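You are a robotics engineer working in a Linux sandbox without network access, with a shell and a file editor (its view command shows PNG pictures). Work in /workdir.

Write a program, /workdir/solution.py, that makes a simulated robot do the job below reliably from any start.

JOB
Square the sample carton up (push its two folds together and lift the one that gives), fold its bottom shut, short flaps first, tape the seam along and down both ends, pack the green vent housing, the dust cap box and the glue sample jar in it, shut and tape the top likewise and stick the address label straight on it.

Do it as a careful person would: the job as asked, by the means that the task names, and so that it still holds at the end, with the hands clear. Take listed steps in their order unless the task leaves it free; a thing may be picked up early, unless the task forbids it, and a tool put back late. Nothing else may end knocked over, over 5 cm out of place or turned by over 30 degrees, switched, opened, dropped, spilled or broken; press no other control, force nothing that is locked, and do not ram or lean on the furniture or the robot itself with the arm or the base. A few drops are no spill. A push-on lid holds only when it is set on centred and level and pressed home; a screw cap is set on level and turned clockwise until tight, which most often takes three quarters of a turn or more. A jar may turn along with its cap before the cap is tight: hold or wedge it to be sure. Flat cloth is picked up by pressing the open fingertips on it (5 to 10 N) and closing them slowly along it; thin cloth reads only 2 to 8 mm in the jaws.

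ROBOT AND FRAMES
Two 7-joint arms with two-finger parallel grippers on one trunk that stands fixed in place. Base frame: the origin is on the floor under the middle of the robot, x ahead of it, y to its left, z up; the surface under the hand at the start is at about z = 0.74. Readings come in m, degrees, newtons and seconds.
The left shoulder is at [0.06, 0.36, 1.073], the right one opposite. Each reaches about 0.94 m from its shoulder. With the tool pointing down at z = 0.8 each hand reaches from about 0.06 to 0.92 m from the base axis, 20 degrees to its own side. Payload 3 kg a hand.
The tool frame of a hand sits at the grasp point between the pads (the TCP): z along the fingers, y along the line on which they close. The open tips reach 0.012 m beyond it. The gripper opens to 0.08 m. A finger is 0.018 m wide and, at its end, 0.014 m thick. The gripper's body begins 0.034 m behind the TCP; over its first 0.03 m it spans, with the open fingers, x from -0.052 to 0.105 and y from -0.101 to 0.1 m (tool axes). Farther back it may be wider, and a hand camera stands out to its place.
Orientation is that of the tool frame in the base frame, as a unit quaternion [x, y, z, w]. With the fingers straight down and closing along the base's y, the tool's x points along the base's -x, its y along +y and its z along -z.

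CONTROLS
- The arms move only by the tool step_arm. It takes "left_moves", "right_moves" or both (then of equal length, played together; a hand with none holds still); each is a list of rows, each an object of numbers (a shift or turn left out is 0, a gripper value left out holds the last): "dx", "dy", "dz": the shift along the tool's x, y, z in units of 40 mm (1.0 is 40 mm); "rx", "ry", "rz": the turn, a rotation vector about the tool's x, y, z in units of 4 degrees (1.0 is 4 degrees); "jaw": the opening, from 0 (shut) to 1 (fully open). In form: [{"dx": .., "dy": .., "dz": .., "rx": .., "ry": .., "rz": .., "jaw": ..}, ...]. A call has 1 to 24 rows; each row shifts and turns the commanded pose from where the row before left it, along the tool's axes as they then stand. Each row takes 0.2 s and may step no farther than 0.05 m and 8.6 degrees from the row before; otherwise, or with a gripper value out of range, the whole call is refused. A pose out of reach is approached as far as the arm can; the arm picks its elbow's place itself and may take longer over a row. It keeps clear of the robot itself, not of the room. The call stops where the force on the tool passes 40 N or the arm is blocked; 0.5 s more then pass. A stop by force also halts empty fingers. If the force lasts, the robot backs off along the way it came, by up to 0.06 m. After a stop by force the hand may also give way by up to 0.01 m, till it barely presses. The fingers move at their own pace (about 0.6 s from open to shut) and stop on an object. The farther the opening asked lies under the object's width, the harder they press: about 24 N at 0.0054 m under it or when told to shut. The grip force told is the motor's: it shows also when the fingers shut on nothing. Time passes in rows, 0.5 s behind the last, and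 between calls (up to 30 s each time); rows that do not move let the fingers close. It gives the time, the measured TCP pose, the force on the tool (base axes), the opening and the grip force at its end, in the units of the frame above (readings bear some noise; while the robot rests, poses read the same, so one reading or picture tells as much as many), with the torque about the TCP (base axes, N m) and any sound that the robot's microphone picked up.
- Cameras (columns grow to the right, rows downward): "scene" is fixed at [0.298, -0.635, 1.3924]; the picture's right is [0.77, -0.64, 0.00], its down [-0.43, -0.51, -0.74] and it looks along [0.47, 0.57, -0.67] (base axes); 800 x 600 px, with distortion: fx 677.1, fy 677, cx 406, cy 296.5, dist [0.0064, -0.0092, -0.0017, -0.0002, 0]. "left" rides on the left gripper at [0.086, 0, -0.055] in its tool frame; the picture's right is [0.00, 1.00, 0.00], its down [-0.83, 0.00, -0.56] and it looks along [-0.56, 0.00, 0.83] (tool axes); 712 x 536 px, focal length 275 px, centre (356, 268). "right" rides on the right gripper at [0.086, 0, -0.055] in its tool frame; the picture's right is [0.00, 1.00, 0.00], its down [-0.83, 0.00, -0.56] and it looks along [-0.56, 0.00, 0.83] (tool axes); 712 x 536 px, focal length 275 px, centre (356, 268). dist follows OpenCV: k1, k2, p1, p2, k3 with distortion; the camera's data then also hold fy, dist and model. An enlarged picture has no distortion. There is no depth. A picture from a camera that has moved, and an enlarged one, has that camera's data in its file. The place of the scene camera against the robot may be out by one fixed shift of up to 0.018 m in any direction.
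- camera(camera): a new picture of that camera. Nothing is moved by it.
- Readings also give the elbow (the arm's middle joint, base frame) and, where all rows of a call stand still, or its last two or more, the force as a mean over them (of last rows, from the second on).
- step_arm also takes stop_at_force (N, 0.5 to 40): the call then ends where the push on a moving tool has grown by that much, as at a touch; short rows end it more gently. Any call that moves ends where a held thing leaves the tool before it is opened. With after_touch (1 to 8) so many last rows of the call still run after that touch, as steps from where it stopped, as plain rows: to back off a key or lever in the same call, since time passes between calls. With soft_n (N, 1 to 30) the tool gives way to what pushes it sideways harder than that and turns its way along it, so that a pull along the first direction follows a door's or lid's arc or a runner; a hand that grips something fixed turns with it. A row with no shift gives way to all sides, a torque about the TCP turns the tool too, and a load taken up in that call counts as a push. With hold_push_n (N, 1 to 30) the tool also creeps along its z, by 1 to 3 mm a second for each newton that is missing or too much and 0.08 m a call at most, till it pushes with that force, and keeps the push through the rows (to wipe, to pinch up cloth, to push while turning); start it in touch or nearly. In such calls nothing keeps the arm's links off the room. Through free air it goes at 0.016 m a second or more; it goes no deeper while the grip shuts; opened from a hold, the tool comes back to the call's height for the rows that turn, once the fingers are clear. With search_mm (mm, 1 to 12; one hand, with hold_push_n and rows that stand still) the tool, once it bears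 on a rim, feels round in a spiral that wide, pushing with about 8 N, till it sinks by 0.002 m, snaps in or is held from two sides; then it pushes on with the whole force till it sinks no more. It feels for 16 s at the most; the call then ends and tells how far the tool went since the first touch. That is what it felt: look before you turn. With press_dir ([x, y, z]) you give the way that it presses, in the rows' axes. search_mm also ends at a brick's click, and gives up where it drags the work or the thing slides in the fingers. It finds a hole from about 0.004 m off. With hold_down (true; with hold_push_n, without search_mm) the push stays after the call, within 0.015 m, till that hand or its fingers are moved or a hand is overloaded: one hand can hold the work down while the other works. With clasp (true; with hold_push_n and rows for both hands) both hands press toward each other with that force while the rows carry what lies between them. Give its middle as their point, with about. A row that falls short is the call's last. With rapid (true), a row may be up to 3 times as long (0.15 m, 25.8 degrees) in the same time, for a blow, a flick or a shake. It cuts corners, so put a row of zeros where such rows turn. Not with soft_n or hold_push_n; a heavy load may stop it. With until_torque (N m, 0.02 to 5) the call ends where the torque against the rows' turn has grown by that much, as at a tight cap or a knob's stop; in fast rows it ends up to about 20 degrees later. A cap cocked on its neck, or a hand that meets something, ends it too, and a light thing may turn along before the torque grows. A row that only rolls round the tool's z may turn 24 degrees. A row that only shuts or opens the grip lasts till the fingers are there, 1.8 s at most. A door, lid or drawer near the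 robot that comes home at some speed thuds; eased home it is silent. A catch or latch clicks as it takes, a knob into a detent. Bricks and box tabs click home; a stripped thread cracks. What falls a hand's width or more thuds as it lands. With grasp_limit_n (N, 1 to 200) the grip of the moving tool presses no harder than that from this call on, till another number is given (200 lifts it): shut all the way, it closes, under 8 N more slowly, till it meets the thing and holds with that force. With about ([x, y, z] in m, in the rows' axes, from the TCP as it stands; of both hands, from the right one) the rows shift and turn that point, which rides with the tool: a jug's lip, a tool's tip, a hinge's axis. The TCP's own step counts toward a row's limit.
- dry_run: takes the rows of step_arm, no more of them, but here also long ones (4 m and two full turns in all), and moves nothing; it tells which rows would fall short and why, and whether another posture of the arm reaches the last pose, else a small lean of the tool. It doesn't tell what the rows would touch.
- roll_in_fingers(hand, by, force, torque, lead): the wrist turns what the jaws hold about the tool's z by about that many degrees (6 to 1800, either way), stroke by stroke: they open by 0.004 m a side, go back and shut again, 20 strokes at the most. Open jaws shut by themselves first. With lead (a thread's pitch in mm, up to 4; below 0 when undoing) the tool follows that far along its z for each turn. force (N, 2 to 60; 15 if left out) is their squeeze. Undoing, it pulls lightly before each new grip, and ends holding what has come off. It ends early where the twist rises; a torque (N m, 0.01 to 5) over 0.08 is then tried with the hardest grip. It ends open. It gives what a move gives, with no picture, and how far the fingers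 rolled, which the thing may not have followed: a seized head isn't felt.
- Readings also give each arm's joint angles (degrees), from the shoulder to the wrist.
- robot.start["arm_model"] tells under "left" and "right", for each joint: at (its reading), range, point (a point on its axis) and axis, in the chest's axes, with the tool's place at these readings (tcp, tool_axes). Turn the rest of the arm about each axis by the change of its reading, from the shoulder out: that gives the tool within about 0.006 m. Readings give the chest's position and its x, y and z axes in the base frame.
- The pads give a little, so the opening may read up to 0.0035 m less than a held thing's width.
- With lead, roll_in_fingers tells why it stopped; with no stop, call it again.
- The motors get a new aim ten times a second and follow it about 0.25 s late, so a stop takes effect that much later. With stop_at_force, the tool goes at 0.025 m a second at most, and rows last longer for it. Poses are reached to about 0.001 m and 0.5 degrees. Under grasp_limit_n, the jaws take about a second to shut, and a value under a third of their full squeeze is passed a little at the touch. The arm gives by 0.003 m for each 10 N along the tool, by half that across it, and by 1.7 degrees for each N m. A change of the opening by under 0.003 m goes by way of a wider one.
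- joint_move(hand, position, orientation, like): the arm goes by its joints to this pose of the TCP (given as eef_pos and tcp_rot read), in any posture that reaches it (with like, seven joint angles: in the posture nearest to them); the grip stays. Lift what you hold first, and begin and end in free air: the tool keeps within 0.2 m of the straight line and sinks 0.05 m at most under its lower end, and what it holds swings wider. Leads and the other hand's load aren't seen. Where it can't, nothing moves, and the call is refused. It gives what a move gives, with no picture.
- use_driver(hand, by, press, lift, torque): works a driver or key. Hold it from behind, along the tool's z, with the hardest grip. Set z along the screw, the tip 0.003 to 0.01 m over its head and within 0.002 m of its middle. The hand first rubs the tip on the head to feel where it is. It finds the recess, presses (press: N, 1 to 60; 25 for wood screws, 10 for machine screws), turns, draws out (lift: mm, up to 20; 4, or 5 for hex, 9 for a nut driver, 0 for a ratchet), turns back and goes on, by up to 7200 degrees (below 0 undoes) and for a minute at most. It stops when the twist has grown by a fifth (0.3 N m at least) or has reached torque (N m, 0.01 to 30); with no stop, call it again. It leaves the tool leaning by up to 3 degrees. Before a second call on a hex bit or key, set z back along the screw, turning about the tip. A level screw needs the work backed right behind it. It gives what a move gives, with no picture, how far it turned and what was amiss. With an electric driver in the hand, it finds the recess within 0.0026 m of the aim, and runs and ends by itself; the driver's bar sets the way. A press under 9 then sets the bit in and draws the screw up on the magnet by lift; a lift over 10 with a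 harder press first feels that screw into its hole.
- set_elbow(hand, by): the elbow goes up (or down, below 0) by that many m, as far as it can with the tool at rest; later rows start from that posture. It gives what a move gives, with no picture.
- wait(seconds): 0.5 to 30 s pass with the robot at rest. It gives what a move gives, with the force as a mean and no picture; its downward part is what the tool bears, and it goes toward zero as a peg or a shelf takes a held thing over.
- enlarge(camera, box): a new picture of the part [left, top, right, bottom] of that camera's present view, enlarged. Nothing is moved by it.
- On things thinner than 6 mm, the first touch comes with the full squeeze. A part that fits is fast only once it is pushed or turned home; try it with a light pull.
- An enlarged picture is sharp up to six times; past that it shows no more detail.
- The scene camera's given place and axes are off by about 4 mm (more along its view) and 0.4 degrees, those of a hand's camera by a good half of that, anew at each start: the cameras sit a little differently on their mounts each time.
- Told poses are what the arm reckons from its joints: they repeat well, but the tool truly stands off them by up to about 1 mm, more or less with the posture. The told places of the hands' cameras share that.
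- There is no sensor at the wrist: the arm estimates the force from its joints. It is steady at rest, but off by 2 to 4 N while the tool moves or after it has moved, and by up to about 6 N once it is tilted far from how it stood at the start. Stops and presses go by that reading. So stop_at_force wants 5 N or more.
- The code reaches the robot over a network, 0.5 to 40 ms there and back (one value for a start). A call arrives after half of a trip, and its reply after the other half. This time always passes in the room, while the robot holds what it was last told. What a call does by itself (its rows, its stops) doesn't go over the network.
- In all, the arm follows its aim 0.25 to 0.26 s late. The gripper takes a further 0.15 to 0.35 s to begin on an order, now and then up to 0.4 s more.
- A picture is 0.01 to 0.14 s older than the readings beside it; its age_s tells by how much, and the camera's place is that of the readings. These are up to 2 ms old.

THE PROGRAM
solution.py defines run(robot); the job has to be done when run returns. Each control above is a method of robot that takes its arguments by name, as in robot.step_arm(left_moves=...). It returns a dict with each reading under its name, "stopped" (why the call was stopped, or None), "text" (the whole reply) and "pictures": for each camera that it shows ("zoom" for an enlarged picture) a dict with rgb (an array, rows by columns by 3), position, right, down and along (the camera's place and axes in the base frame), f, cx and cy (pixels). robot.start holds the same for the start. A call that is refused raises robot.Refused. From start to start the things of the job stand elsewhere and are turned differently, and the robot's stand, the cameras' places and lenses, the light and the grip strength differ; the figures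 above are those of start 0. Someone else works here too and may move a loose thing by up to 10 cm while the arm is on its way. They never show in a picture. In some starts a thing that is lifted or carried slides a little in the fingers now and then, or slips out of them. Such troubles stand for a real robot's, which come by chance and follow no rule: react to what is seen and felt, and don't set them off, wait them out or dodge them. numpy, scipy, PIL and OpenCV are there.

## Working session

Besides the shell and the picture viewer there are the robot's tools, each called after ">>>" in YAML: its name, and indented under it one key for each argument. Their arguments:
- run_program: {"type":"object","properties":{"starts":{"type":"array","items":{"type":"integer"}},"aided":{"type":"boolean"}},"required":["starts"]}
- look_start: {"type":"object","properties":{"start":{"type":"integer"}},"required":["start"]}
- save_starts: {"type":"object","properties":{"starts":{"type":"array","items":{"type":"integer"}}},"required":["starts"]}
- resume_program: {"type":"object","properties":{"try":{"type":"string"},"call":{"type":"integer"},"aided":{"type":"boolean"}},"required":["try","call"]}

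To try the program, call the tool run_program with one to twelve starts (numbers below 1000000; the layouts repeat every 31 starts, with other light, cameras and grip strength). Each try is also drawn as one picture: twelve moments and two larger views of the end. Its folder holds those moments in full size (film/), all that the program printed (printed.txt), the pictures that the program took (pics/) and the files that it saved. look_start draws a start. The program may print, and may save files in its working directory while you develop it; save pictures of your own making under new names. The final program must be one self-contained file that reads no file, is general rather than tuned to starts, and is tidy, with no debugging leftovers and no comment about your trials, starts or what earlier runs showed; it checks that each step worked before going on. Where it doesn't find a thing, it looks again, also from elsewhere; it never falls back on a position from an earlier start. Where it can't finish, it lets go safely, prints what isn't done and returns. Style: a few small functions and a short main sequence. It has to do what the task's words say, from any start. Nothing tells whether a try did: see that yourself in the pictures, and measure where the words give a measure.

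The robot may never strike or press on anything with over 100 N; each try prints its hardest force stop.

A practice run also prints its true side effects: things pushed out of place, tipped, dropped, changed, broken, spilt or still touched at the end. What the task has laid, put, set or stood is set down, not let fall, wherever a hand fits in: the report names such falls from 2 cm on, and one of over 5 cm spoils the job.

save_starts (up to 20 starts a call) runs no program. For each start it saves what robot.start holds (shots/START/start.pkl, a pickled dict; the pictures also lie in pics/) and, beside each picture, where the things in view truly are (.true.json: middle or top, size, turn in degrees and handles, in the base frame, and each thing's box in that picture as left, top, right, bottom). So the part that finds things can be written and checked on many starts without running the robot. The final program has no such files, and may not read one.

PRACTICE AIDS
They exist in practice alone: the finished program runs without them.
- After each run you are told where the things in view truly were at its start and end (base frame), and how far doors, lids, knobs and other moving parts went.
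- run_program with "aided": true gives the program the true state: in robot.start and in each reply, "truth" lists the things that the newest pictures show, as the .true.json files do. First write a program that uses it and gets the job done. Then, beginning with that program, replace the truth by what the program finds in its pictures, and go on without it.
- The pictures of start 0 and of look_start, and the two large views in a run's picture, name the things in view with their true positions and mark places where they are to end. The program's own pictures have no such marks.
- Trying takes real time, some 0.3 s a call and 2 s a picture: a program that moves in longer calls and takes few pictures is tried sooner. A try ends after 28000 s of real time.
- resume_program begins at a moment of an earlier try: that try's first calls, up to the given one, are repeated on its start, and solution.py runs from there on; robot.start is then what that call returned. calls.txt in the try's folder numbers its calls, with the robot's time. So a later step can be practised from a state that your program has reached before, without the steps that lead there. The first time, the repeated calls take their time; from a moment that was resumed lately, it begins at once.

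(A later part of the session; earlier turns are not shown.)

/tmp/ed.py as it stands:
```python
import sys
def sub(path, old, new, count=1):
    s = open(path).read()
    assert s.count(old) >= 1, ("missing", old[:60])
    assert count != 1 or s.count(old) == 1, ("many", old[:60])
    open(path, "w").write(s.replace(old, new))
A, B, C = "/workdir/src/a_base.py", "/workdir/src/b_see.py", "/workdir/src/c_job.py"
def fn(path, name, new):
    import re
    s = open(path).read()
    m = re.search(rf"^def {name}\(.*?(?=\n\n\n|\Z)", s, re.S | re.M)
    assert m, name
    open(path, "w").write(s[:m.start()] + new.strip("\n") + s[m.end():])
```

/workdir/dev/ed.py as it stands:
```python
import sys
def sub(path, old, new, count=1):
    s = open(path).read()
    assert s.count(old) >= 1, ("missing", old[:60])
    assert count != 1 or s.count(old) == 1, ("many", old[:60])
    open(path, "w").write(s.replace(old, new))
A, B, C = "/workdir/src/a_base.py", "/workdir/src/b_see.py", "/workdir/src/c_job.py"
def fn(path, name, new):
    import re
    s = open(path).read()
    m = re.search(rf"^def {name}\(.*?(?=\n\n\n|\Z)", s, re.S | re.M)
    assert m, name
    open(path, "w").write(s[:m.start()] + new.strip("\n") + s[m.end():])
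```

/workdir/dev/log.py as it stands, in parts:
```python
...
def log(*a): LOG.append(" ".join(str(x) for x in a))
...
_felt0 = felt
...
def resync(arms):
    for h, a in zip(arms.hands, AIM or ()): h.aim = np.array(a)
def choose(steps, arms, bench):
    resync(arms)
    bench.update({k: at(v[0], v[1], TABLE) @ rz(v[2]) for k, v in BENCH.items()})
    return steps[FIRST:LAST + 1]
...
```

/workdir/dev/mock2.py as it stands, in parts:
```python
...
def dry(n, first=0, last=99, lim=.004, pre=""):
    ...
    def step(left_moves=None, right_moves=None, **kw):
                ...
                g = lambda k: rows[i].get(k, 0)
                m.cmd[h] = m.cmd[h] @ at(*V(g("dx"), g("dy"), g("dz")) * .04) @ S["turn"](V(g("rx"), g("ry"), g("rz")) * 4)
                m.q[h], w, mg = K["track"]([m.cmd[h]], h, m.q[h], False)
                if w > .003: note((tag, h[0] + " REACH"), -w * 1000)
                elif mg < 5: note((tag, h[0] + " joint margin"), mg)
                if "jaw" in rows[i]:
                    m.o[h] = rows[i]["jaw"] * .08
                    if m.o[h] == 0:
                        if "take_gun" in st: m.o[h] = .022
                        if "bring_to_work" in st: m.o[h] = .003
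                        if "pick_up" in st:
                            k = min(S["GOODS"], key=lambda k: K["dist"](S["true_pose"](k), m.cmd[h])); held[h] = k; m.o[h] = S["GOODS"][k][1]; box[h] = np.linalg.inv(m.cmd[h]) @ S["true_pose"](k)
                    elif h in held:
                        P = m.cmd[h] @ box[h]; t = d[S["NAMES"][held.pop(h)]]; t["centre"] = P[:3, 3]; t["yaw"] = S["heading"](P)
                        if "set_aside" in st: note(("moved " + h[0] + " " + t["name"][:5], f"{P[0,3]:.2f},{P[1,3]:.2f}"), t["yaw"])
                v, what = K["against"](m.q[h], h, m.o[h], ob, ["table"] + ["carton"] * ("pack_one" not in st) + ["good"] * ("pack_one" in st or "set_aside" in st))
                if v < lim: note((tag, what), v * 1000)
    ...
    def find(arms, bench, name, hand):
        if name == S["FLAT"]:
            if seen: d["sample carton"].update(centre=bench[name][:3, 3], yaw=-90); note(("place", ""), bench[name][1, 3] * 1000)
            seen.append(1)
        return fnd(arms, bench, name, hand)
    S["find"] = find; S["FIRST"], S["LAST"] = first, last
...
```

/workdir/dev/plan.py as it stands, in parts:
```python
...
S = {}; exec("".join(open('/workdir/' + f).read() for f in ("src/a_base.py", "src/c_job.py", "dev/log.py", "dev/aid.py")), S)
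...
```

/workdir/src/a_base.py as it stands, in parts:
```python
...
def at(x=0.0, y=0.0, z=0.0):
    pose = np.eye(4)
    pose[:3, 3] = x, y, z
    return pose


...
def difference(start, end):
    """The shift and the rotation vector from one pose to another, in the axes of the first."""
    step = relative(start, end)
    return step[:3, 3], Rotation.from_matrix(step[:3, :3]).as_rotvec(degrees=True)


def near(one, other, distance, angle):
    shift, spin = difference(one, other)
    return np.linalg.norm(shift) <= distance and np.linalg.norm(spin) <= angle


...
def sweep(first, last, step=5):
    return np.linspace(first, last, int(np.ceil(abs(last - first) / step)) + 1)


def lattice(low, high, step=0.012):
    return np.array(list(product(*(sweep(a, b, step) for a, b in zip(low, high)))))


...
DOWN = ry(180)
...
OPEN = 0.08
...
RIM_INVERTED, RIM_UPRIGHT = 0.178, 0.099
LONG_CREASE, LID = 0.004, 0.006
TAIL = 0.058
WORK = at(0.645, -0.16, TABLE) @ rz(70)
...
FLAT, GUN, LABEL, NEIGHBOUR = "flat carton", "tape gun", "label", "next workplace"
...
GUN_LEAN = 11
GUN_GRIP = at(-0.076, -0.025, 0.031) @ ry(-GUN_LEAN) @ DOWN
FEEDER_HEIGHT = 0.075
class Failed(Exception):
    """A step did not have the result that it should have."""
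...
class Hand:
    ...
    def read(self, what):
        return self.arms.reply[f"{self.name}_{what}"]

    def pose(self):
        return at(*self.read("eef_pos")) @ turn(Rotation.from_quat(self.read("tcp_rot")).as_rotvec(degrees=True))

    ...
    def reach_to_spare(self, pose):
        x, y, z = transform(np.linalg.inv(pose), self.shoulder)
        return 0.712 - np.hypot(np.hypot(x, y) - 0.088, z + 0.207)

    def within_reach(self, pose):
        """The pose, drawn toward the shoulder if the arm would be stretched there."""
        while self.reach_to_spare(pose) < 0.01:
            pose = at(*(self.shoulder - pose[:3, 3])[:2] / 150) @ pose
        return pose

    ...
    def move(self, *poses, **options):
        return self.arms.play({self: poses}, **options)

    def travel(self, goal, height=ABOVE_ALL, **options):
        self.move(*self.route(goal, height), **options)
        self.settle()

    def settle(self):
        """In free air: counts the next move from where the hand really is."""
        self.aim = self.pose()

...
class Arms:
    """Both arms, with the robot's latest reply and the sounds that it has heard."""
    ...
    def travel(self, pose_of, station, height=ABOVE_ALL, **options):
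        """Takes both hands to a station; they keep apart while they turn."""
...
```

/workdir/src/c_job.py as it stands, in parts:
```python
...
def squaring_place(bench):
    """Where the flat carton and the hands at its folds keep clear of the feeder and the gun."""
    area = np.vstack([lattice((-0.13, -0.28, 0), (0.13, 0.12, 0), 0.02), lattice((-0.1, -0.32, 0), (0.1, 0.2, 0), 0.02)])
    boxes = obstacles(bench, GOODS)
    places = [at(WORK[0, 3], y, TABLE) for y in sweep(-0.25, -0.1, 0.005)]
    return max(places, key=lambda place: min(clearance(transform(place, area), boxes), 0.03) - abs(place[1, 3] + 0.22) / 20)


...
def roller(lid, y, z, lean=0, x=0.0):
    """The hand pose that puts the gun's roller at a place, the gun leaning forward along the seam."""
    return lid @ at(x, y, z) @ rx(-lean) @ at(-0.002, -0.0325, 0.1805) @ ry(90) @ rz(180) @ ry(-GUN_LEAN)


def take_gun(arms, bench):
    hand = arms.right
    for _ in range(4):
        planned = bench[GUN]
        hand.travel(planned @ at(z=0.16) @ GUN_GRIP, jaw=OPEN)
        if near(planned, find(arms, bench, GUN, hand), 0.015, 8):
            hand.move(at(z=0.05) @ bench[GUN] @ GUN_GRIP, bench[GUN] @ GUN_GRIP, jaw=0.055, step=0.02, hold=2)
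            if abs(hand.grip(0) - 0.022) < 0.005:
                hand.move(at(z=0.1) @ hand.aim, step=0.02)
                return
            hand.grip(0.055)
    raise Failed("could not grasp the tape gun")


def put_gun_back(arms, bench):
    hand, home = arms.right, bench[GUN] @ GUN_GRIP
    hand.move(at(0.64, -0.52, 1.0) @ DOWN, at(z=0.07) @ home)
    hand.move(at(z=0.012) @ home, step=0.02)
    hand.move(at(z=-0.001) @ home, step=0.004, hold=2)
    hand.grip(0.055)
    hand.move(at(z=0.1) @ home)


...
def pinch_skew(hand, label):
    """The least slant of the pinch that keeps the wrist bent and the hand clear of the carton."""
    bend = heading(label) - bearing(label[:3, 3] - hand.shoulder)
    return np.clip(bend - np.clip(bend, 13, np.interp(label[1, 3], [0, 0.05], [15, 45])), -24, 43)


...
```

```bash
cd /workdir && python3 - <<'EOF'
exec(open('/workdir/dev/ed.py').read())
fn(C,'take_gun','''def handy_place(hand, gun):
    """Where the gun has to lie for the hand to reach its grip."""
    return hand.within_reach(at(z=0.01) @ gun @ GUN_GRIP) @ np.linalg.inv(at(z=0.01) @ GUN_GRIP)


def slide_gun(hand, start, end):
    """Shifts the gun along the table by the end of its handle."""
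    hold = at(-0.07) @ GUN_GRIP
    if not near(start, end, 0.001, 1):
        hand.move(at(z=0.05) @ start @ hold, start @ hold, jaw=0.055, step=0.02, hold=2)
        hand.grip(0)
        hand.move(end @ hold, step=0.008, hold=1)
        hand.grip(0.055)
        hand.move(at(z=0.1) @ hand.aim)


def take_gun(arms, bench):
    """Lifts the gun; gives the place where it lay."""
    hand, home = arms.right, None
    for _ in range(5):
        hand.travel(hand.within_reach(bench[GUN] @ at(z=0.16) @ GUN_GRIP), jaw=OPEN)
        if not near(bench[GUN], find(arms, bench, GUN, hand), 0.015, 8):
            continue
        gun, home = bench[GUN], bench[GUN] if home is None else home
        if hand.reach_to_spare(gun @ GUN_GRIP) < 0.003:
            bench[GUN] = handy_place(hand, gun)
            slide_gun(hand, gun, bench[GUN])
            continue
        hand.move(at(z=0.05) @ gun @ GUN_GRIP, gun @ GUN_GRIP, jaw=0.055, step=0.02, hold=2)
        if abs(hand.grip(0) - 0.022) < 0.005:
            hand.move(at(z=0.1) @ hand.aim, step=0.02)
            return home
        hand.grip(0.055)
    raise Failed("could not grasp the tape gun")
''')
fn(C,'put_gun_back','''def put_gun_back(arms, bench, home):
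    hand, grip = arms.right, bench[GUN] @ GUN_GRIP
    hand.move(at(0.64, -0.52, 1.0) @ DOWN, at(z=0.07) @ grip)
    hand.move(at(z=0.012) @ grip, step=0.02)
    hand.move(at(z=-0.001) @ grip, step=0.004, hold=2)
    hand.grip(0.055)
    hand.move(at(z=0.1) @ grip)
    slide_gun(hand, bench[GUN], home)
    bench[GUN] = home
''')
sub(C,'    take_gun(arms, bench)\n','    home = take_gun(arms, bench)\n')
sub(C,'    put_gun_back(arms, bench)\n','    put_gun_back(arms, bench, home)\n')
sub(C,'''    area = np.vstack([lattice((-0.13, -0.28, 0), (0.13, 0.12, 0), 0.02), lattice((-0.1, -0.32, 0), (0.1, 0.2, 0), 0.02)])''',
'''    area = np.vstack([lattice((-0.13, -0.28, 0), (0.13, 0.12, 0), 0.02), lattice((-0.1, -0.32, 0), (0.1, 0.2, 0), 0.02),
                      lattice((-0.017, -0.42, 0.03), (0.017, -0.34, 0.03), 0.02)])''')
sub(C,'sweep(-0.25, -0.1, 0.005)','sweep(-0.25, -0.09, 0.005)')
sub(C,'np.clip(bend, 13, np.interp(label[1, 3], [0, 0.05], [15, 45]))','np.clip(bend, np.interp(label[1, 3], [0.05, 0.15], [13, 20]), np.interp(label[1, 3], [0, 0.05], [15, 45]))')
sub('/workdir/dev/mock2.py','''        return fnd(arms, bench, name, hand)''','''        if name == S["GUN"]: return bench[name]
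        return fnd(arms, bench, name, hand)''')
EOF
./mk aid && echo built
```

```text
built
```

>>> run_program:
  starts: [45,47,51]
  aided: true

```text
start 45: the program ran to its end; ended at 209 s after 87 calls; force stops 0; side effects: lab carton back bottom is still touched; lab carton front bottom is still touched; lab gun is still touched; picture: runs/057_start45/film.png
truly, at the start (base frame, m): sample carton middle [0.664, -0.089, 0.742], turned -83.0 degrees; green vent housing middle [0.681, 0.118, 0.755], turned 88.0 degrees; sample carton inside top [0.619, -0.095, 0.823], turned -83.0 degrees; dust cap box middle [0.737, 0.254, 0.758], turned -112.0 degrees; glue sample jar middle [0.632, 0.301, 0.762], turned 67.0 degrees; address label middle [0.86, 0.194, 0.815], turned -66.0 degrees; sample carton back bottom flap middle [0.593, -0.259, 0.751], turned to 0.0 degrees (shut 90.0, open 0.0); sample carton back wall middle [0.683, -0.248, 0.751], turned to 178.0 degrees (shut 90.0, open 0.0); sample carton right bottom flap middle [0.602, -0.299, 0.745], turned to -0.0 degrees (shut 90.0, open 0.0); sample carton front bottom flap middle [0.573, -0.101, 0.742], turned to 0.0 degrees (shut 90.0, open 0.0); sample carton right wall middle [0.689, -0.288, 0.745], turned to 2.0 degrees (shut 90.0, open 0.0); sample carton left bottom flap middle [0.572, -0.06, 0.748], turned to 0.0 degrees (shut 90.0, open 0.0); sample carton left wall middle [0.659, -0.049, 0.748], turned to 2.0 degrees (shut 90.0, open 0.0); sample carton back top flap middle [0.774, -0.237, 0.751], turned to 0.0 degrees (shut 90.0, open 0.0); sample carton right top flap middle [0.775, -0.277, 0.745], turned to -0.0 degrees (shut 90.0, open 0.0); sample carton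 front top flap middle [0.754, -0.078, 0.742], turned to 0.0 degrees (shut 90.0, open 0.0)
truly, at the end (base frame, m): sample carton middle [0.615, -0.239, 0.871], turned -20.0 degrees; green vent housing middle [0.819, 0.336, 0.755], turned 89.0 degrees; sample carton inside top [0.642, -0.162, 0.916], turned -20.0 degrees; dust cap box middle [0.737, 0.254, 0.758], turned -112.0 degrees; glue sample jar middle [0.632, 0.301, 0.762], turned 67.0 degrees; sample carton left bottom flap middle [0.567, -0.136, 0.918], turned to 90.0 degrees (shut 90.0, open 0.0); red tape gun middle [0.831, -0.223, 1.051], turned 70.0 degrees; sample carton front bottom flap middle [0.629, -0.2, 0.922], turned to 90.3 degrees (shut 90.0, open 0.0); sample carton back bottom flap middle [0.659, -0.124, 0.922], turned to 90.3 degrees (shut 90.0, open 0.0); sample carton left wall middle [0.529, -0.121, 0.871], turned to 88.7 degrees (shut 90.0, open 0.0); sample carton back wall middle [0.673, -0.086, 0.871], turned to 91.3 degrees (shut 90.0, open 0.0); sample carton right bottom flap middle [0.721, -0.189, 0.918], turned to 90.0 degrees (shut 90.0, open 0.0); sample carton left top flap middle [0.529, -0.121, 0.784], turned to 0.0 degrees (shut 90.0, open 0.0); sample carton back top flap middle [0.673, -0.086, 0.78], turned to 0.7 degrees (shut 90.0, open 0.0); sample carton front top flap middle [0.616, -0.238, 0.78], turned to 1.8 degrees (shut 90.0, open 0.0); sample carton right wall middle [0.759, -0.203, 0.871], turned to 88.7 degrees (shut 90.0, open 0.0)
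truly, parts that move: sample carton back bottom flap turns from 90 (shut) to 0 (open) degrees: 0 at the start, 0 to 90.3 on the way, 90.3 at the end; sample carton back wall turns from 90 (shut) to 0 (open) degrees: 178 at the start, 48.2 to 178 on the way, 91.3 at the end; sample carton right bottom flap turns from 90 (shut) to 0 (open) degrees: -0 at the start, -7.6 to 147.8 on the way, 90 at the end; sample carton front bottom flap turns from 90 (shut) to 0 (open) degrees: 0 at the start, 0 to 90.3 on the way, 90.3 at the end; sample carton right wall turns from 90 (shut) to 0 (open) degrees: 2 at the start, 2 to 131.8 on the way, 88.7 at the end; sample carton left bottom flap turns from 90 (shut) to 0 (open) degrees: 0 at the start, -7.6 to 145.5 on the way, 90 at the end; sample carton left wall turns from 90 (shut) to 0 (open) degrees: 2 at the start, 2 to 131.8 on the way, 88.7 at the end; sample carton back top flap turns from 90 (shut) to 0 (open) degrees: 0 at the start, 0 to 2.1 on the way, 0.7 at the end
Stopped: the tape does not take. Not done: tape the bottom, turn the carton over, pack the goods, fold the top, tape the top, stick the label on.

start 47: the program ran to its end; ended at 704 s after 299 calls; force stops 0; side effects: none; picture: runs/057_start47/film.png
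truly, at the start (base frame, m): sample carton middle [0.715, -0.34, 0.742], turned -78.0 degrees; green vent housing middle [0.674, -0.029, 0.755], turned -16.0 degrees; sample carton inside top [0.672, -0.35, 0.823], turned -78.0 degrees; dust cap box middle [0.627, 0.077, 0.758], turned -161.0 degrees; glue sample jar middle [0.669, -0.133, 0.762], turned 110.0 degrees; address label middle [0.879, -0.038, 0.815], turned -81.0 degrees; sample carton left bottom flap middle [0.621, -0.319, 0.748], turned to 0.0 degrees (shut 90.0, open 0.0); sample carton front bottom flap middle [0.626, -0.359, 0.742], turned to 0.0 degrees (shut 90.0, open 0.0); label feeder middle [0.905, -0.033, 0.777], turned -81.0 degrees; sample carton back bottom flap middle [0.659, -0.516, 0.751], turned to 0.0 degrees (shut 90.0, open 0.0); sample carton left wall middle [0.707, -0.301, 0.748], turned to 2.0 degrees (shut 90.0, open 0.0); sample carton right bottom flap middle [0.671, -0.554, 0.745], turned to -0.0 degrees (shut 90.0, open 0.0); sample carton back wall middle [0.749, -0.497, 0.751], turned to 178.0 degrees (shut 90.0, open 0.0); sample carton left top flap middle [0.792, -0.283, 0.748], turned to 0.0 degrees (shut 90.0, open 0.0)
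truly, at the end (base frame, m): sample carton middle [0.619, -0.237, 0.792], turned 160.0 degrees; address label middle [0.663, -0.124, 0.845], turned -109.0 degrees; sample carton front top flap middle [0.633, -0.199, 0.843], turned to 90.2 degrees (shut 90.0, open 0.0)
truly, parts that move: sample carton left bottom flap turns from 90 (shut) to 0 (open) degrees: 0 at the start, -7.7 to 144.8 on the way, 89.7 at the end; sample carton front bottom flap turns from 90 (shut) to 0 (open) degrees: 0 at the start, 0 to 90.3 on the way, 90 at the end; sample carton back bottom flap turns from 90 (shut) to 0 (open) degrees: 0 at the start, 0 to 90.3 on the way, 90 at the end; sample carton left wall turns from 90 (shut) to 0 (open) degrees: 2 at the start, 2 to 130.8 on the way, 89.7 at the end; sample carton right bottom flap turns from 90 (shut) to 0 (open) degrees: -0 at the start, -8.2 to 146 on the way, 89.7 at the end; sample carton back wall turns from 90 (shut) to 0 (open) degrees: 178 at the start, 49.2 to 178 on the way, 90.3 at the end; sample carton left top flap turns from 90 (shut) to 0 (open) degrees: 0 at the start, -7.8 to 146.1 on the way, 90 at the end; sample carton front top flap turns from 90 (shut) to 0 (open) degrees: 0 at the start, -86.5 to 90.3 on the way, 90.2 at the end

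start 51: the program ran to its end; ended at 306 s after 133 calls; force stops 1, the hardest at 40 N; side effects: lab label is still touched; picture: runs/057_start51/film.png
truly, at the start (base frame, m): sample carton middle [0.686, -0.203, 0.742], turned -56.0 degrees; green vent housing middle [0.629, 0.038, 0.755], turned -83.0 degrees; sample carton inside top [0.648, -0.227, 0.823], turned -56.0 degrees; dust cap box middle [0.776, 0.229, 0.758], turned -166.0 degrees; glue sample jar middle [0.708, 0.016, 0.762], turned -12.0 degrees; address label middle [0.79, 0.048, 0.815], turned -91.0 degrees; label feeder middle [0.816, 0.047, 0.777], turned -91.0 degrees; sample carton left bottom flap middle [0.591, -0.218, 0.748], turned to 0.0 degrees (shut 90.0, open 0.0); sample carton front bottom flap middle [0.61, -0.253, 0.742], turned to 0.0 degrees (shut 90.0, open 0.0); sample carton left wall middle [0.664, -0.169, 0.748], turned to 2.0 degrees (shut 90.0, open 0.0); sample carton back bottom flap middle [0.698, -0.387, 0.751], turned to 0.0 degrees (shut 90.0, open 0.0); sample carton left top flap middle [0.736, -0.121, 0.748], turned to 0.0 degrees (shut 90.0, open 0.0); sample carton right bottom flap middle [0.723, -0.418, 0.745], turned to -0.0 degrees (shut 90.0, open 0.0)
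truly, at the end (base frame, m): sample carton middle [0.617, -0.237, 0.871], turned -20.0 degrees; green vent housing middle [0.605, 0.167, 0.755], turned -90.0 degrees; sample carton inside top [0.645, -0.16, 0.916], turned -20.0 degrees; glue sample jar middle [0.604, 0.288, 0.762], turned 90.0 degrees; address label middle [0.786, 0.068, 0.815], turned -104.0 degrees; sample carton back wall middle [0.674, -0.083, 0.871], turned to 90.6 degrees (shut 90.0, open 0.0); sample carton front bottom flap middle [0.631, -0.198, 0.922], turned to 90.2 degrees (shut 90.0, open 0.0); sample carton back bottom flap middle [0.66, -0.121, 0.922], turned to 90.3 degrees (shut 90.0, open 0.0); sample carton front top flap middle [0.617, -0.236, 0.78], turned to 0.3 degrees (shut 90.0, open 0.0); sample carton back top flap middle [0.674, -0.084, 0.78], turned to 0.9 degrees (shut 90.0, open 0.0); sample carton right bottom flap middle [0.722, -0.187, 0.918], turned to 90.0 degrees (shut 90.0, open 0.0); sample carton left bottom flap middle [0.569, -0.133, 0.918], turned to 90.0 degrees (shut 90.0, open 0.0); sample carton right wall middle [0.76, -0.201, 0.871], turned to 89.4 degrees (shut 90.0, open 0.0); sample carton left wall middle [0.531, -0.118, 0.871], turned to 89.4 degrees (shut 90.0, open 0.0); label feeder middle [0.812, 0.062, 0.777], turned -104.0 degrees; sample carton right top flap middle [0.76, -0.201, 0.784], turned to -0.0 degrees (shut 90.0, open 0.0)
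truly, parts that move: sample carton left bottom flap turns from 90 (shut) to 0 (open) degrees: 0 at the start, -7.5 to 146.9 on the way, 90 at the end; sample carton front bottom flap turns from 90 (shut) to 0 (open) degrees: 0 at the start, 0 to 90.3 on the way, 90.2 at the end; sample carton left wall turns from 90 (shut) to 0 (open) degrees: 2 at the start, 2 to 134.8 on the way, 89.4 at the end; sample carton back bottom flap turns from 90 (shut) to 0 (open) degrees: 0 at the start, 0 to 90.3 on the way, 90.3 at the end; sample carton left top flap turns from 90 (shut) to 0 (open) degrees: 0 at the start, 0 to 5.2 on the way, 1.1 at the end; sample carton right bottom flap turns from 90 (shut) to 0 (open) degrees: -0 at the start, -7.9 to 144.9 on the way, 90 at the end; sample carton back wall turns from 90 (shut) to 0 (open) degrees: 178 at the start, 45.2 to 178 on the way, 90.6 at the end; sample carton back top flap turns from 90 (shut) to 0 (open) degrees: 0 at the start, -2.2 to 1 on the way, 0.9 at the end
Stopped: stopped in row 9 (left hand): the force on the tool passed its limit at 40 N (the readings are from after the stop); the commanded pose is now the measured one. Not done: turn the carton over, pack the goods, fold the top, tape the top, stick the label on.
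```

```bash
cd /workdir; cat lg; tail -16 runs/057_start45/log.txt | sed 's/ q([^)]*)//g; s/|.*//' ; echo; grep -n -A14 "tape_far_end" runs/057_start47/log.txt | sed 's/ q([^)]*)//g; s/|.*//' | grep -v "^--" | head -14; echo; tail -7 runs/057_start51/log.txt | sed 's/|.*//'
```

```text
#!/bin/bash
# lg first last : log lines of the last run (env D) by call number, without joints
cd /workdir; D=${D:-$(ls -d runs/* | tail -1)}
awk -v a=${1:-0} -v b=${2:-9999} '/^#/{n=substr($1,2)+0} n>=a&&n<=b' $D/log.txt | sed -E "${Q:-s/ q\([^)]*\)//g}" | sed -E "s/<[a-z_<>]+//; s/ o(79|80)\.[0-9]//g; s/ \{.*//" | cut -c1-${W:-230}
#75 181s take_gun<tape_seam R[778,-539,871] e-1,0,0 F1,-1,-3 o22.1 
#76 187s tape_far_end<tape_seam R[796,-323,1045] e1,0,-1 F-1,0,-3 o22.1 
#77 189s tape_far_end<tape_seam R[826,-229,1045] e0,-1,-1 F-2,0,-2 o22.1 
#78 191s tape_far_end<tape_seam R[813,-223,1046] e1,0,-1 F-2,-2,1 o22.1 
#79 193s tape_far_end<tape_seam R[797,-218,1047] e1,0,0 F3,-2,-2 o22.1 
   felt [-133.1  -58.5] M [-0.65, -0.61, 0.04] grip 19.7
#80 195s tape_far_end<tape_seam R[793,-216,1047] e1,0,0 F4,-1,-2 o22.6 
#81 198s roll_out<tape_far_end R[793,-215,1095] e1,0,-1 F1,-2,-3 o22.6 
#82 199s tape_far_end<tape_seam R[812,-221,1095] e0,2,-1 F-3,0,-3 o22.1 
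#83 201s tape_far_end<tape_seam R[812,-222,1046] e0,1,0 F0,0,-1 o22.1 
#84 203s tape_far_end<tape_seam R[798,-218,1047] e2,-1,0 F2,-2,-2 o22.1 
   felt [-135.2  -58.4] M [-0.74, -0.4, -0.2] grip 20.0
#85 205s tape_far_end<tape_seam R[792,-216,1046] e2,-1,0 F3,-4,-2 o22.6 
#86 208s roll_out<tape_far_end R[792,-215,1094] e1,0,-1 F1,-1,-2 o22.6 
#87 209s tape_far_end<tape_seam R[812,-223,1095] e0,0,-1 F-3,-2,-1 o22.1 
FAILED ['tape_seam', 'tape_far_end'] the tape does not take

86:#102 240s tape_far_end<tape_seam R[797,-326,1046] e1,-2,-1 F-3,1,-3 o21.8 
87:#103 243s tape_far_end<tape_seam R[826,-229,1046] e1,-1,-1 F-3,-1,-3 o21.8 
88:#104 244s tape_far_end<tape_seam R[814,-223,1046] e1,0,0 F-2,0,-4 o21.8 
89:#105 246s tape_far_end<tape_seam R[798,-219,1047] e2,-2,0 F4,-2,-4 o22.1 
90-   felt [-135.3  -58.2] M [-0.35, -0.79, -0.03] grip 29.9
91:#106 248s tape_far_end<tape_seam R[796,-218,1047] e2,-2,0 F4,-3,-4 o22.1 
92:   ! 107 roll_out<tape_far_end heard: rip, rip
93:#107 250s roll_out<tape_far_end R[795,-218,1095] e1,-1,0 F1,-2,-4 o22.1 
94-   ! 108 roll_out<tape_top heard: rip
95-#108 253s roll_out<tape_top R[782,-212,1116] e0,0,3 F-1,0,5 o21.8 
96-   felt [-114.   12.] M [-0.1, 0.23, 0.09] grip 30.2
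97-   ! 109 roll_out<tape_top heard: rip
98-#109 256s roll_out<tape_top R[731,-194,1117] e0,0,4 F0,-1,6 o21.8 
99-   felt [-59.9  12.2] M [0.09, 0.2, 0.07] grip 30.3

== turn the carton over (call 128) {'vent housing': (0.605, 0.167, -90.0), 'dust cap box': (0.776, 0.229, -166.0), 'glue jar': (0.604, 0.288, 90.0), 'tape gun': (0.8376, -0.5842, -5.0), 'label': (0.79, 0.048, -1.0), 'flat carton': (0.646, -0.155, 1.0), 'next workplace': (0.75, 0.359, 0.0)}
#129 301s travel<find_carton L[592,-48,1196] e0,-2,-1 F1,0,0 o79.6 q(10,13,29,90,1,65,-28) R[592,-274,1195] e0,0,-1 F1,0,0 o80.1 q(-26,-11,28,113,21,70,-69) 
   carton off 1,0,0 0.1
#132 303s travel<turn_over L[701,-7,1018] e1,-1,1 F0,0,0 o59.5 q(4,40,30,75,1,66,-83) R[590,-311,1018] e0,1,0 F1,0,1 o60.0 q(-24,-2,25,131,27,47,-87) 
   ! 133 turn_over stopped in row 9 (left hand): the force on the tool passed its limit at 40 N (the readings are from after the stop); the commanded pose is now the measured one
#133 306s turn_over L[692,-40,896] e0,0,0 F-1,-1,8 o59.5 q(-13,67,50,77,32,58,-114) R[605,-276,891] e0,0,0 F2,0,-3 o60.0 q(-33,26,26,130,86,60,-151) 
FAILED ['turn_over', 'both', '_play', 'play', 'require'] stopped in row 9 (left hand): the force on the tool passed its limit at 40 N (the readings are from after the stop); the commanded pose is now the measured one
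```

```bash
cd /workdir && cat rs
cat > dev/x1.py <<'EOF'
def _run(robot):
    arms = Arms(robot); resync(arms); hand = arms.right; lid = WORK @ at(z=RIM_INVERTED + LID)
    def show(y, z):
        f = _felt0(hand, lid); log(f"   > aim {y*1000:.1f},{z*1000:.0f} press {(y-f[0])*1000:.1f} rot {difference(hand.aim, hand.pose())[1][2]:.2f} o {hand.read('opening')*1000:.1f} g {hand.read('gripper_force')} Fy {np.array(hand.read('force')) @ lid[:3,1]:.1f} M {np.array(hand.read('moment')) @ lid[:3,0]:.2f} {arms.heard}"); arms.heard = ""
    hand.move(roller(lid, -.146, -TAIL), step=.01, grasp_limit_n=60, jaw=0, hold=4); hand.settle(); show(-.146, -TAIL)
    for y in sweep(-.138, -.114, .003):
        hand.move(roller(lid, y, -TAIL), step=.003, hold=2); show(y, -TAIL)
    for z in sweep(-.05, -.01, .008):
        y += .001; hand.move(roller(lid, y, z), step=.005, hold=1); show(y, z)
    for y in sweep(y - .004, -.144, .005):
        hand.move(roller(lid, y, z), step=.003, hold=2); show(y, z)
EOF
./rs 057_start45 @77 9 aid dev/x1.py
```

```text
#!/usr/bin/env python3
# rs run stepno|@call [last] [mode] [extra files]: builds solution.py to resume that run; prints the call number
import sys, glob, re, pickle, os, subprocess
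os.chdir('/workdir'); a = sys.argv[1:] + ['99', 'aid'][len(sys.argv) - 3:]; D = sorted(glob.glob(f'runs/{a[0]}*'))[0]
names = ['find', 'clear', 'square', 'fold the b', 'tape the b', 'turn', 'pack', 'fold the t', 'tape the t', 'stick']
rows = [(int(re.search(r'call (\d+)', l)[1]), next(i for i, n in enumerate(names) if l[3:].startswith(n)), l[l.index('{'):].strip()) for l in open(D + '/log.txt') if l.startswith('==')]
if a[1][0] == '@': call = int(a[1][1:]); _, n, bench = [r for r in rows if r[0] <= call][-1]
else: call, n, bench = [r for r in rows if r[1] == int(a[1])][0]
A = pickle.load(open(D + '/aims.pkl', 'rb')); aim = A[max(k for k in A if k <= call)]
subprocess.run(['./mk', *a[3:]], env={**os.environ, 'PRE': f"FIRST,LAST,BASE={n},{a[2]},{call};BENCH={bench};AIM={aim}\n" + os.environ.get('PRE', '')}); print(D, 'call', call)
runs/057_start45 call 77
```

>>> resume_program:
  try: "057_start45"
  call: 77

```text
start 45: the program ran to its end; ended at 220 s after 25 calls; force stops 0; side effects: lab carton back bottom is still touched; lab carton front bottom is still touched; lab gun is still touched; picture: runs/058_start45/film.png
truly, at the start (base frame, m): sample carton middle [0.664, -0.089, 0.742], turned -83.0 degrees; green vent housing middle [0.681, 0.118, 0.755], turned 88.0 degrees; sample carton inside top [0.619, -0.095, 0.823], turned -83.0 degrees; dust cap box middle [0.737, 0.254, 0.758], turned -112.0 degrees; glue sample jar middle [0.632, 0.301, 0.762], turned 67.0 degrees; address label middle [0.86, 0.194, 0.815], turned -66.0 degrees; sample carton back bottom flap middle [0.593, -0.259, 0.751], turned to 0.0 degrees (shut 90.0, open 0.0); sample carton back wall middle [0.683, -0.248, 0.751], turned to 178.0 degrees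 (shut 90.0, open 0.0); sample carton right bottom flap middle [0.602, -0.299, 0.745], turned to -0.0 degrees (shut 90.0, open 0.0); sample carton front bottom flap middle [0.573, -0.101, 0.742], turned to 0.0 degrees (shut 90.0, open 0.0); sample carton right wall middle [0.689, -0.288, 0.745], turned to 2.0 degrees (shut 90.0, open 0.0); sample carton left bottom flap middle [0.572, -0.06, 0.748], turned to 0.0 degrees (shut 90.0, open 0.0); sample carton left wall middle [0.659, -0.049, 0.748], turned to 2.0 degrees (shut 90.0, open 0.0); sample carton back top flap middle [0.774, -0.237, 0.751], turned to 0.0 degrees (shut 90.0, open 0.0); sample carton right top flap middle [0.775, -0.277, 0.745], turned to -0.0 degrees (shut 90.0, open 0.0); sample carton front top flap middle [0.754, -0.078, 0.742], turned to 0.0 degrees (shut 90.0, open 0.0)
truly, at the end (base frame, m): sample carton middle [0.615, -0.239, 0.871], turned -20.0 degrees; green vent housing middle [0.819, 0.336, 0.755], turned 89.0 degrees; sample carton inside top [0.642, -0.162, 0.916], turned -20.0 degrees; dust cap box middle [0.737, 0.254, 0.758], turned -112.0 degrees; glue sample jar middle [0.632, 0.301, 0.762], turned 67.0 degrees; address label middle [0.86, 0.194, 0.815], turned -66.0 degrees; sample carton left bottom flap middle [0.567, -0.136, 0.918], turned to 90.0 degrees (shut 90.0, open 0.0); red tape gun middle [0.829, -0.223, 1.05], turned 69.0 degrees; sample carton front bottom flap middle [0.629, -0.2, 0.922], turned to 90.3 degrees (shut 90.0, open 0.0); sample carton back bottom flap middle [0.659, -0.124, 0.922], turned to 90.3 degrees (shut 90.0, open 0.0); sample carton left wall middle [0.529, -0.121, 0.871], turned to 88.7 degrees (shut 90.0, open 0.0); sample carton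 back wall middle [0.673, -0.086, 0.871], turned to 91.3 degrees (shut 90.0, open 0.0); sample carton right bottom flap middle [0.721, -0.189, 0.918], turned to 90.0 degrees (shut 90.0, open 0.0); sample carton left top flap middle [0.529, -0.121, 0.784], turned to 0.0 degrees (shut 90.0, open 0.0); sample carton back top flap middle [0.673, -0.086, 0.78], turned to 0.7 degrees (shut 90.0, open 0.0); sample carton front top flap middle [0.616, -0.238, 0.78], turned to 1.7 degrees (shut 90.0, open 0.0)
truly, parts that move: sample carton back bottom flap turns from 90 (shut) to 0 (open) degrees: 0 at the start, 0 to 90.3 on the way, 90.3 at the end; sample carton back wall turns from 90 (shut) to 0 (open) degrees: 178 at the start, 48.2 to 178 on the way, 91.3 at the end; sample carton right bottom flap turns from 90 (shut) to 0 (open) degrees: -0 at the start, -7.6 to 147.8 on the way, 90 at the end; sample carton front bottom flap turns from 90 (shut) to 0 (open) degrees: 0 at the start, 0 to 90.3 on the way, 90.3 at the end; sample carton right wall turns from 90 (shut) to 0 (open) degrees: 2 at the start, 2 to 131.8 on the way, 88.8 at the end; sample carton left bottom flap turns from 90 (shut) to 0 (open) degrees: 0 at the start, -7.6 to 145.5 on the way, 90 at the end; sample carton left wall turns from 90 (shut) to 0 (open) degrees: 2 at the start, 2 to 131.8 on the way, 88.7 at the end; sample carton back top flap turns from 90 (shut) to 0 (open) degrees: 0 at the start, 0 to 2.1 on the way, 0.7 at the end
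```

```bash
cd /workdir && grep -E "^   >|CRASH|Error" $(ls -d runs/* | tail -1)/log.txt
```

```text
   > aim -146.0,-58 press 0.1 rot 0.00 o 22.1 g 19.8 Fy -0.4 M -0.22 
   > aim -138.0,-58 press 1.1 rot -0.17 o 22.1 g 20.0 Fy 2.9 M -0.29 
   > aim -135.3,-58 press 1.9 rot -0.29 o 22.1 g 19.9 Fy -1.4 M -0.49 
   > aim -132.7,-58 press 4.0 rot -0.80 o 22.1 g 19.9 Fy -3.0 M -0.71 
   > aim -130.0,-58 press 5.1 rot -0.96 o 22.1 g 19.7 Fy -2.2 M -0.73 
   > aim -127.3,-58 press 5.4 rot -0.96 o 22.4 g 19.9 Fy -3.2 M -0.81 
   > aim -124.7,-58 press 5.1 rot -1.03 o 22.6 g 19.7 Fy -2.7 M -0.69 
   > aim -122.0,-58 press 4.8 rot -1.00 o 22.9 g 20.1 Fy -3.2 M -0.65 
   > aim -119.3,-58 press 4.7 rot -1.12 o 23.1 g 19.8 Fy -2.9 M -0.79 
   > aim -116.7,-58 press 5.6 rot -1.19 o 23.4 g 20.1 Fy -4.4 M -0.76 
   > aim -114.0,-58 press 4.9 rot -1.12 o 23.7 g 19.7 Fy -3.8 M -0.76 
   > aim -113.0,-50 press 4.8 rot -1.09 o 23.9 g 20.0 Fy -3.5 M -0.97 
   > aim -112.0,-42 press 5.0 rot -1.16 o 23.9 g 20.2 Fy -3.6 M -0.98 
   > aim -111.0,-34 press 4.9 rot -1.16 o 24.2 g 20.2 Fy -2.5 M -1.01 
   > aim -110.0,-26 press 5.0 rot -1.09 o 24.2 g 19.4 Fy -2.6 M -0.88 
   > aim -109.0,-18 press 4.9 rot -1.16 o 24.2 g 20.0 Fy -3.1 M -0.87 
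   > aim -108.0,-10 press 5.6 rot -1.09 o 24.4 g 19.7 Fy -2.8 M -0.99 
   > aim -112.0,-10 press 1.8 rot -0.29 o 24.4 g 19.6 Fy -0.4 M -0.47 
   > aim -116.6,-10 press 1.5 rot -0.24 o 23.9 g 20.1 Fy -0.3 M -0.41 
   > aim -121.1,-10 press 1.2 rot -0.36 o 23.4 g 19.9 Fy -0.9 M -0.39 
   > aim -125.7,-10 press 0.8 rot -0.19 o 22.9 g 19.8 Fy 1.3 M -0.48 
   > aim -130.3,-10 press 1.1 rot -0.11 o 22.4 g 20.0 Fy 0.2 M -0.34 
   > aim -134.9,-10 press 0.4 rot -0.06 o 22.1 g 19.8 Fy 1.4 M -0.25 
   > aim -139.4,-10 press -0.3 rot 0.14 o 22.1 g 20.2 Fy 2.9 M -0.36 
   > aim -144.0,-10 press 0.7 rot -0.06 o 22.1 g 19.4 Fy -0.3 M -0.21 
```

```bash
cd /workdir
grep -A12 "tape_near_end" runs/056_start43/log.txt | sed 's/ q([^)]*)//g; s/|.*//' | head -12; python3 - <<'EOF'
import cv2,numpy as np,glob
ims=[]
for f,b in (('runs/047_start42/pics/009_right.png',(270,170,470,390)),('runs/047_start42/pics/007_right.png',(200,160,380,358)),('runs/047_start42/pics/003_right.png',(0,160,160,336))):
    im=cv2.imread(f)[b[1]:b[3],b[0]:b[2]]; ims.append(cv2.resize(im,(500,550),interpolation=cv2.INTER_CUBIC))
cv2.imwrite('v/m.jpg',np.hstack(ims))
print(sorted(glob.glob('runs/058_start45/film/*')))
EOF
```

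```text
#232 551s roll_out<tape_near_end R[382,-65,952] e1,1,1 F1,2,-3 o21.9 
   ! 233 tape_near_end<tape_seam heard: rip
#233 553s tape_near_end<tape_seam R[388,-69,950] e-2,1,-1 F-2,4,-3 o22.1 
   felt [134.4 -15.6] M [0.0, 0.87, 0.03] grip 25.1
   ! 234 roll_out<tape_near_end heard: rip
#234 556s roll_out<tape_near_end R[389,-70,904] e-2,0,-1 F0,5,-2 o22.3 
#235 558s tape_near_end<tape_seam R[406,-76,923] e-2,-1,-1 F0,4,-4 o22.3 
#236 559s tape_near_end<tape_seam R[424,-82,937] e-1,0,-1 F0,4,-3 o22.3 
   ! 237 tape_near_end<tape_seam heard: snap
#237 560s tape_near_end<tape_seam R[436,-86,947] e-2,0,1 F-2,5,-2 o22.3 
#238 562s tape_near_end<tape_seam R[399,-73,946] e0,0,0 F2,2,-4 o22.3 
#239 565s tape_seam L[630,35,997] e0,0,-1 F0,2,-2 o79.4 
['runs/058_start45/film/00_0s.png', 'runs/058_start45/film/01_21s.png', 'runs/058_start45/film/02_32s.png', 'runs/058_start45/film/03_52s.png', 'runs/058_start45/film/04_63s.png', 'runs/058_start45/film/05_86s.png', 'runs/058_start45/film/06_104s.png', 'runs/058_start45/film/07_122s.png', 'runs/058_start45/film/08_144s.png', 'runs/058_start45/film/09_177s.png', 'runs/058_start45/film/10_197s.png', 'runs/058_start45/film/11_220s.png']
```

View /workdir/v/m.jpg

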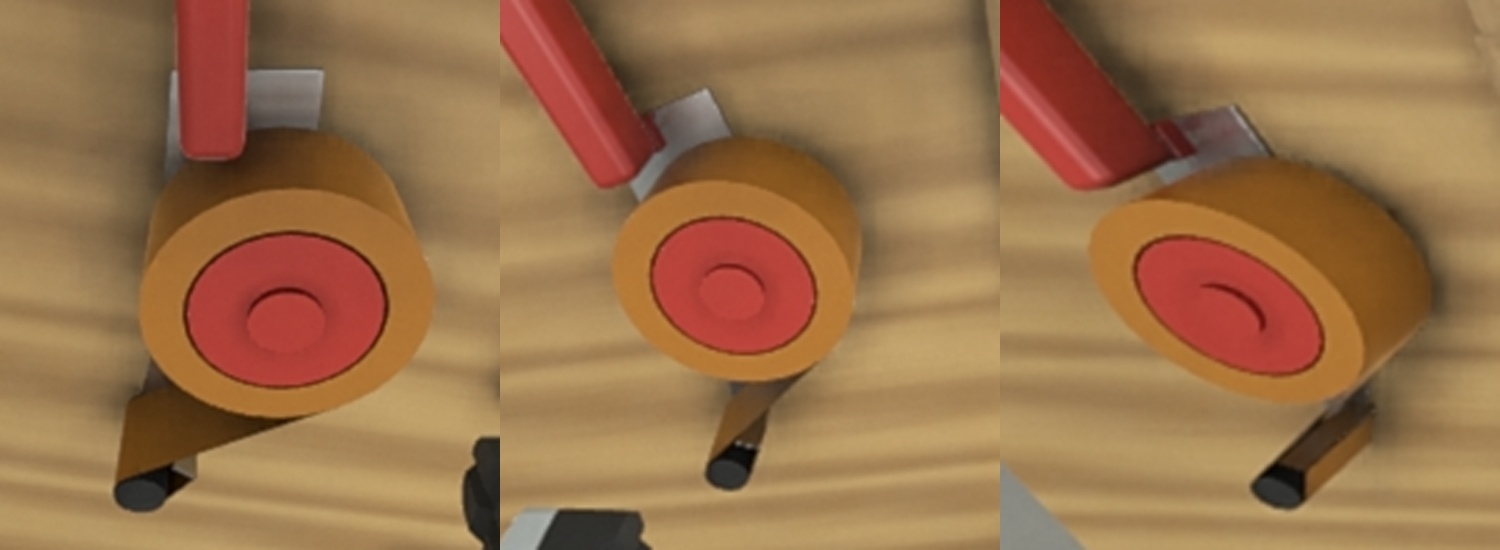

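```bash
cd /workdir && grep -E "^#(6[89]|7[0-5]) " runs/057_start45/log.txt | cut -c1-60; python3 - <<'EOF'
exec(open('/workdir/dev/ed.py').read())
sub(A,'GUN_GRIP = at(-0.076, -0.025, 0.031)','GUN_GRIP = at(-0.065, -0.025, 0.031)')
sub(C,'at(-0.002, -0.0325, 0.1805)','at(-0.002, -0.0325, 0.1695)')
sub(C,'''        hand.move(at(z=0.05) @ gun @ GUN_GRIP, gun @ GUN_GRIP, jaw=0.055, step=0.02, hold=2)
''','''        hand.move(gun @ at(-0.012, 0, 0.05) @ GUN_GRIP, gun @ at(-0.012) @ GUN_GRIP, jaw=0.055, step=0.02, hold=2)
        hand.grip(0.026)
        hand.move(gun @ at(0.007) @ GUN_GRIP, step=0.004, hold=1)
''')
EOF
cat > dev/x1.py <<'EOF'
def _run(robot):
    arms = Arms(robot); bench = {}; choose([], arms, bench); hand = arms.right; lid = WORK @ at(z=RIM_INVERTED + LID)
    def show(y, z):
        f = _felt0(hand, lid); log(f"   > aim {y*1000:.1f},{z*1000:.0f} press {(y-f[0])*1000:.1f} rot {difference(hand.aim, hand.pose())[1][2]:.2f} o {hand.read('opening')*1000:.1f} Fy {np.array(hand.read('force')) @ lid[:3,1]:.1f} M {np.array(hand.read('moment')) @ lid[:3,0]:.2f} {arms.heard}"); arms.heard = ""
    take_gun(arms, bench)
    hand.move(at(0.66, -0.52, 1.0) @ DOWN, roller(lid, -0.12, 0.02 - TAIL, x=-0.17), roller(lid, -0.165, -TAIL, x=-0.1))
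    hand.move(roller(lid, -0.16, -TAIL), step=0.02); L = 12
    hand.move(roller(lid, -.146, -TAIL, L), step=.01); hand.settle(); show(-.146, -TAIL)
    for y in sweep(-.138, -.118, .004):
        hand.move(roller(lid, y, -TAIL, L), step=.003, hold=2); show(y, -TAIL)
    for z in sweep(-.042, -.01, .016):
        y += .001; hand.move(roller(lid, y, z, L), step=.005, hold=1); show(y, z)
    for y in sweep(y - .004, -.14, .008):
        hand.move(roller(lid, y, z, L), step=.003, hold=2); show(y, z)
EOF
./rs 057_start45 @70 9 aid dev/x1.py
```

```text
#68 169s travel<tape_seam L[584,-139,1022] e0,-1,-1 F0,1,0 o
#69 170s hold_down<tape_seam L[584,-138,984] e0,0,1 F0,0,0 o
#70 172s hold_down<tape_seam L[585,-139,939] e0,-1,12 F-2,2,
#71 175s travel<take_gun R[778,-538,932] e-1,0,1 F0,-1,0 o80
#73 178s take_gun<tape_seam R[779,-539,771] e0,0,0 F1,-1,-1 
#74 180s grip<take_gun R[779,-539,771] e0,-1,0 F1,0,0 o22.1 
#75 181s take_gun<tape_seam R[778,-539,871] e-1,0,0 F1,-1,-3
runs/057_start45 call 70
```

>>> resume_program:
  try: "057_start45"
  call: 70
  aided: true

```text
start 45: the program ran to its end; ended at 212 s after 24 calls; force stops 0; side effects: lab carton back bottom is still touched; lab carton front bottom is still touched; lab gun is still touched; picture: runs/059_start45/film.png
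truly, at the start (base frame, m): sample carton middle [0.664, -0.089, 0.742], turned -83.0 degrees; green vent housing middle [0.681, 0.118, 0.755], turned 88.0 degrees; sample carton inside top [0.619, -0.095, 0.823], turned -83.0 degrees; dust cap box middle [0.737, 0.254, 0.758], turned -112.0 degrees; glue sample jar middle [0.632, 0.301, 0.762], turned 67.0 degrees; address label middle [0.86, 0.194, 0.815], turned -66.0 degrees; sample carton back bottom flap middle [0.593, -0.259, 0.751], turned to 0.0 degrees (shut 90.0, open 0.0); sample carton back wall middle [0.683, -0.248, 0.751], turned to 178.0 degrees (shut 90.0, open 0.0); sample carton right bottom flap middle [0.602, -0.299, 0.745], turned to -0.0 degrees (shut 90.0, open 0.0); sample carton front bottom flap middle [0.573, -0.101, 0.742], turned to 0.0 degrees (shut 90.0, open 0.0); sample carton right wall middle [0.689, -0.288, 0.745], turned to 2.0 degrees (shut 90.0, open 0.0); sample carton left bottom flap middle [0.572, -0.06, 0.748], turned to 0.0 degrees (shut 90.0, open 0.0); sample carton left wall middle [0.659, -0.049, 0.748], turned to 2.0 degrees (shut 90.0, open 0.0); sample carton back top flap middle [0.774, -0.237, 0.751], turned to 0.0 degrees (shut 90.0, open 0.0); sample carton right top flap middle [0.775, -0.277, 0.745], turned to -0.0 degrees (shut 90.0, open 0.0); sample carton front top flap middle [0.754, -0.078, 0.742], turned to 0.0 degrees (shut 90.0, open 0.0)
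truly, at the end (base frame, m): sample carton middle [0.615, -0.239, 0.871], turned -20.0 degrees; green vent housing middle [0.819, 0.336, 0.755], turned 89.0 degrees; sample carton inside top [0.642, -0.162, 0.916], turned -20.0 degrees; dust cap box middle [0.737, 0.254, 0.758], turned -112.0 degrees; glue sample jar middle [0.632, 0.301, 0.762], turned 67.0 degrees; address label middle [0.86, 0.194, 0.815], turned -66.0 degrees; sample carton left bottom flap middle [0.567, -0.136, 0.918], turned to 90.0 degrees (shut 90.0, open 0.0); red tape gun middle [0.796, -0.215, 1.059], turned -14.0 degrees; sample carton front bottom flap middle [0.629, -0.201, 0.922], turned to 90.3 degrees (shut 90.0, open 0.0); sample carton back bottom flap middle [0.659, -0.124, 0.922], turned to 90.3 degrees (shut 90.0, open 0.0); sample carton left wall middle [0.529, -0.121, 0.871], turned to 88.8 degrees (shut 90.0, open 0.0); sample carton back wall middle [0.673, -0.086, 0.871], turned to 91.2 degrees (shut 90.0, open 0.0); sample carton right bottom flap middle [0.721, -0.189, 0.918], turned to 90.0 degrees (shut 90.0, open 0.0); sample carton left top flap middle [0.529, -0.121, 0.784], turned to 0.0 degrees (shut 90.0, open 0.0); sample carton back top flap middle [0.673, -0.086, 0.78], turned to 0.5 degrees (shut 90.0, open 0.0); sample carton front top flap middle [0.615, -0.238, 0.78], turned to 1.9 degrees (shut 90.0, open 0.0)
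truly, parts that move: sample carton back bottom flap turns from 90 (shut) to 0 (open) degrees: 0 at the start, 0 to 90.3 on the way, 90.3 at the end; sample carton back wall turns from 90 (shut) to 0 (open) degrees: 178 at the start, 48.2 to 178 on the way, 91.2 at the end; sample carton right bottom flap turns from 90 (shut) to 0 (open) degrees: -0 at the start, -7.6 to 147.8 on the way, 90 at the end; sample carton front bottom flap turns from 90 (shut) to 0 (open) degrees: 0 at the start, 0 to 90.3 on the way, 90.3 at the end; sample carton right wall turns from 90 (shut) to 0 (open) degrees: 2 at the start, 2 to 131.8 on the way, 88.8 at the end; sample carton left bottom flap turns from 90 (shut) to 0 (open) degrees: 0 at the start, -7.6 to 145.5 on the way, 90 at the end; sample carton left wall turns from 90 (shut) to 0 (open) degrees: 2 at the start, 2 to 131.8 on the way, 88.8 at the end; sample carton back top flap turns from 90 (shut) to 0 (open) degrees: 0 at the start, 0 to 2.1 on the way, 0.5 at the end
```

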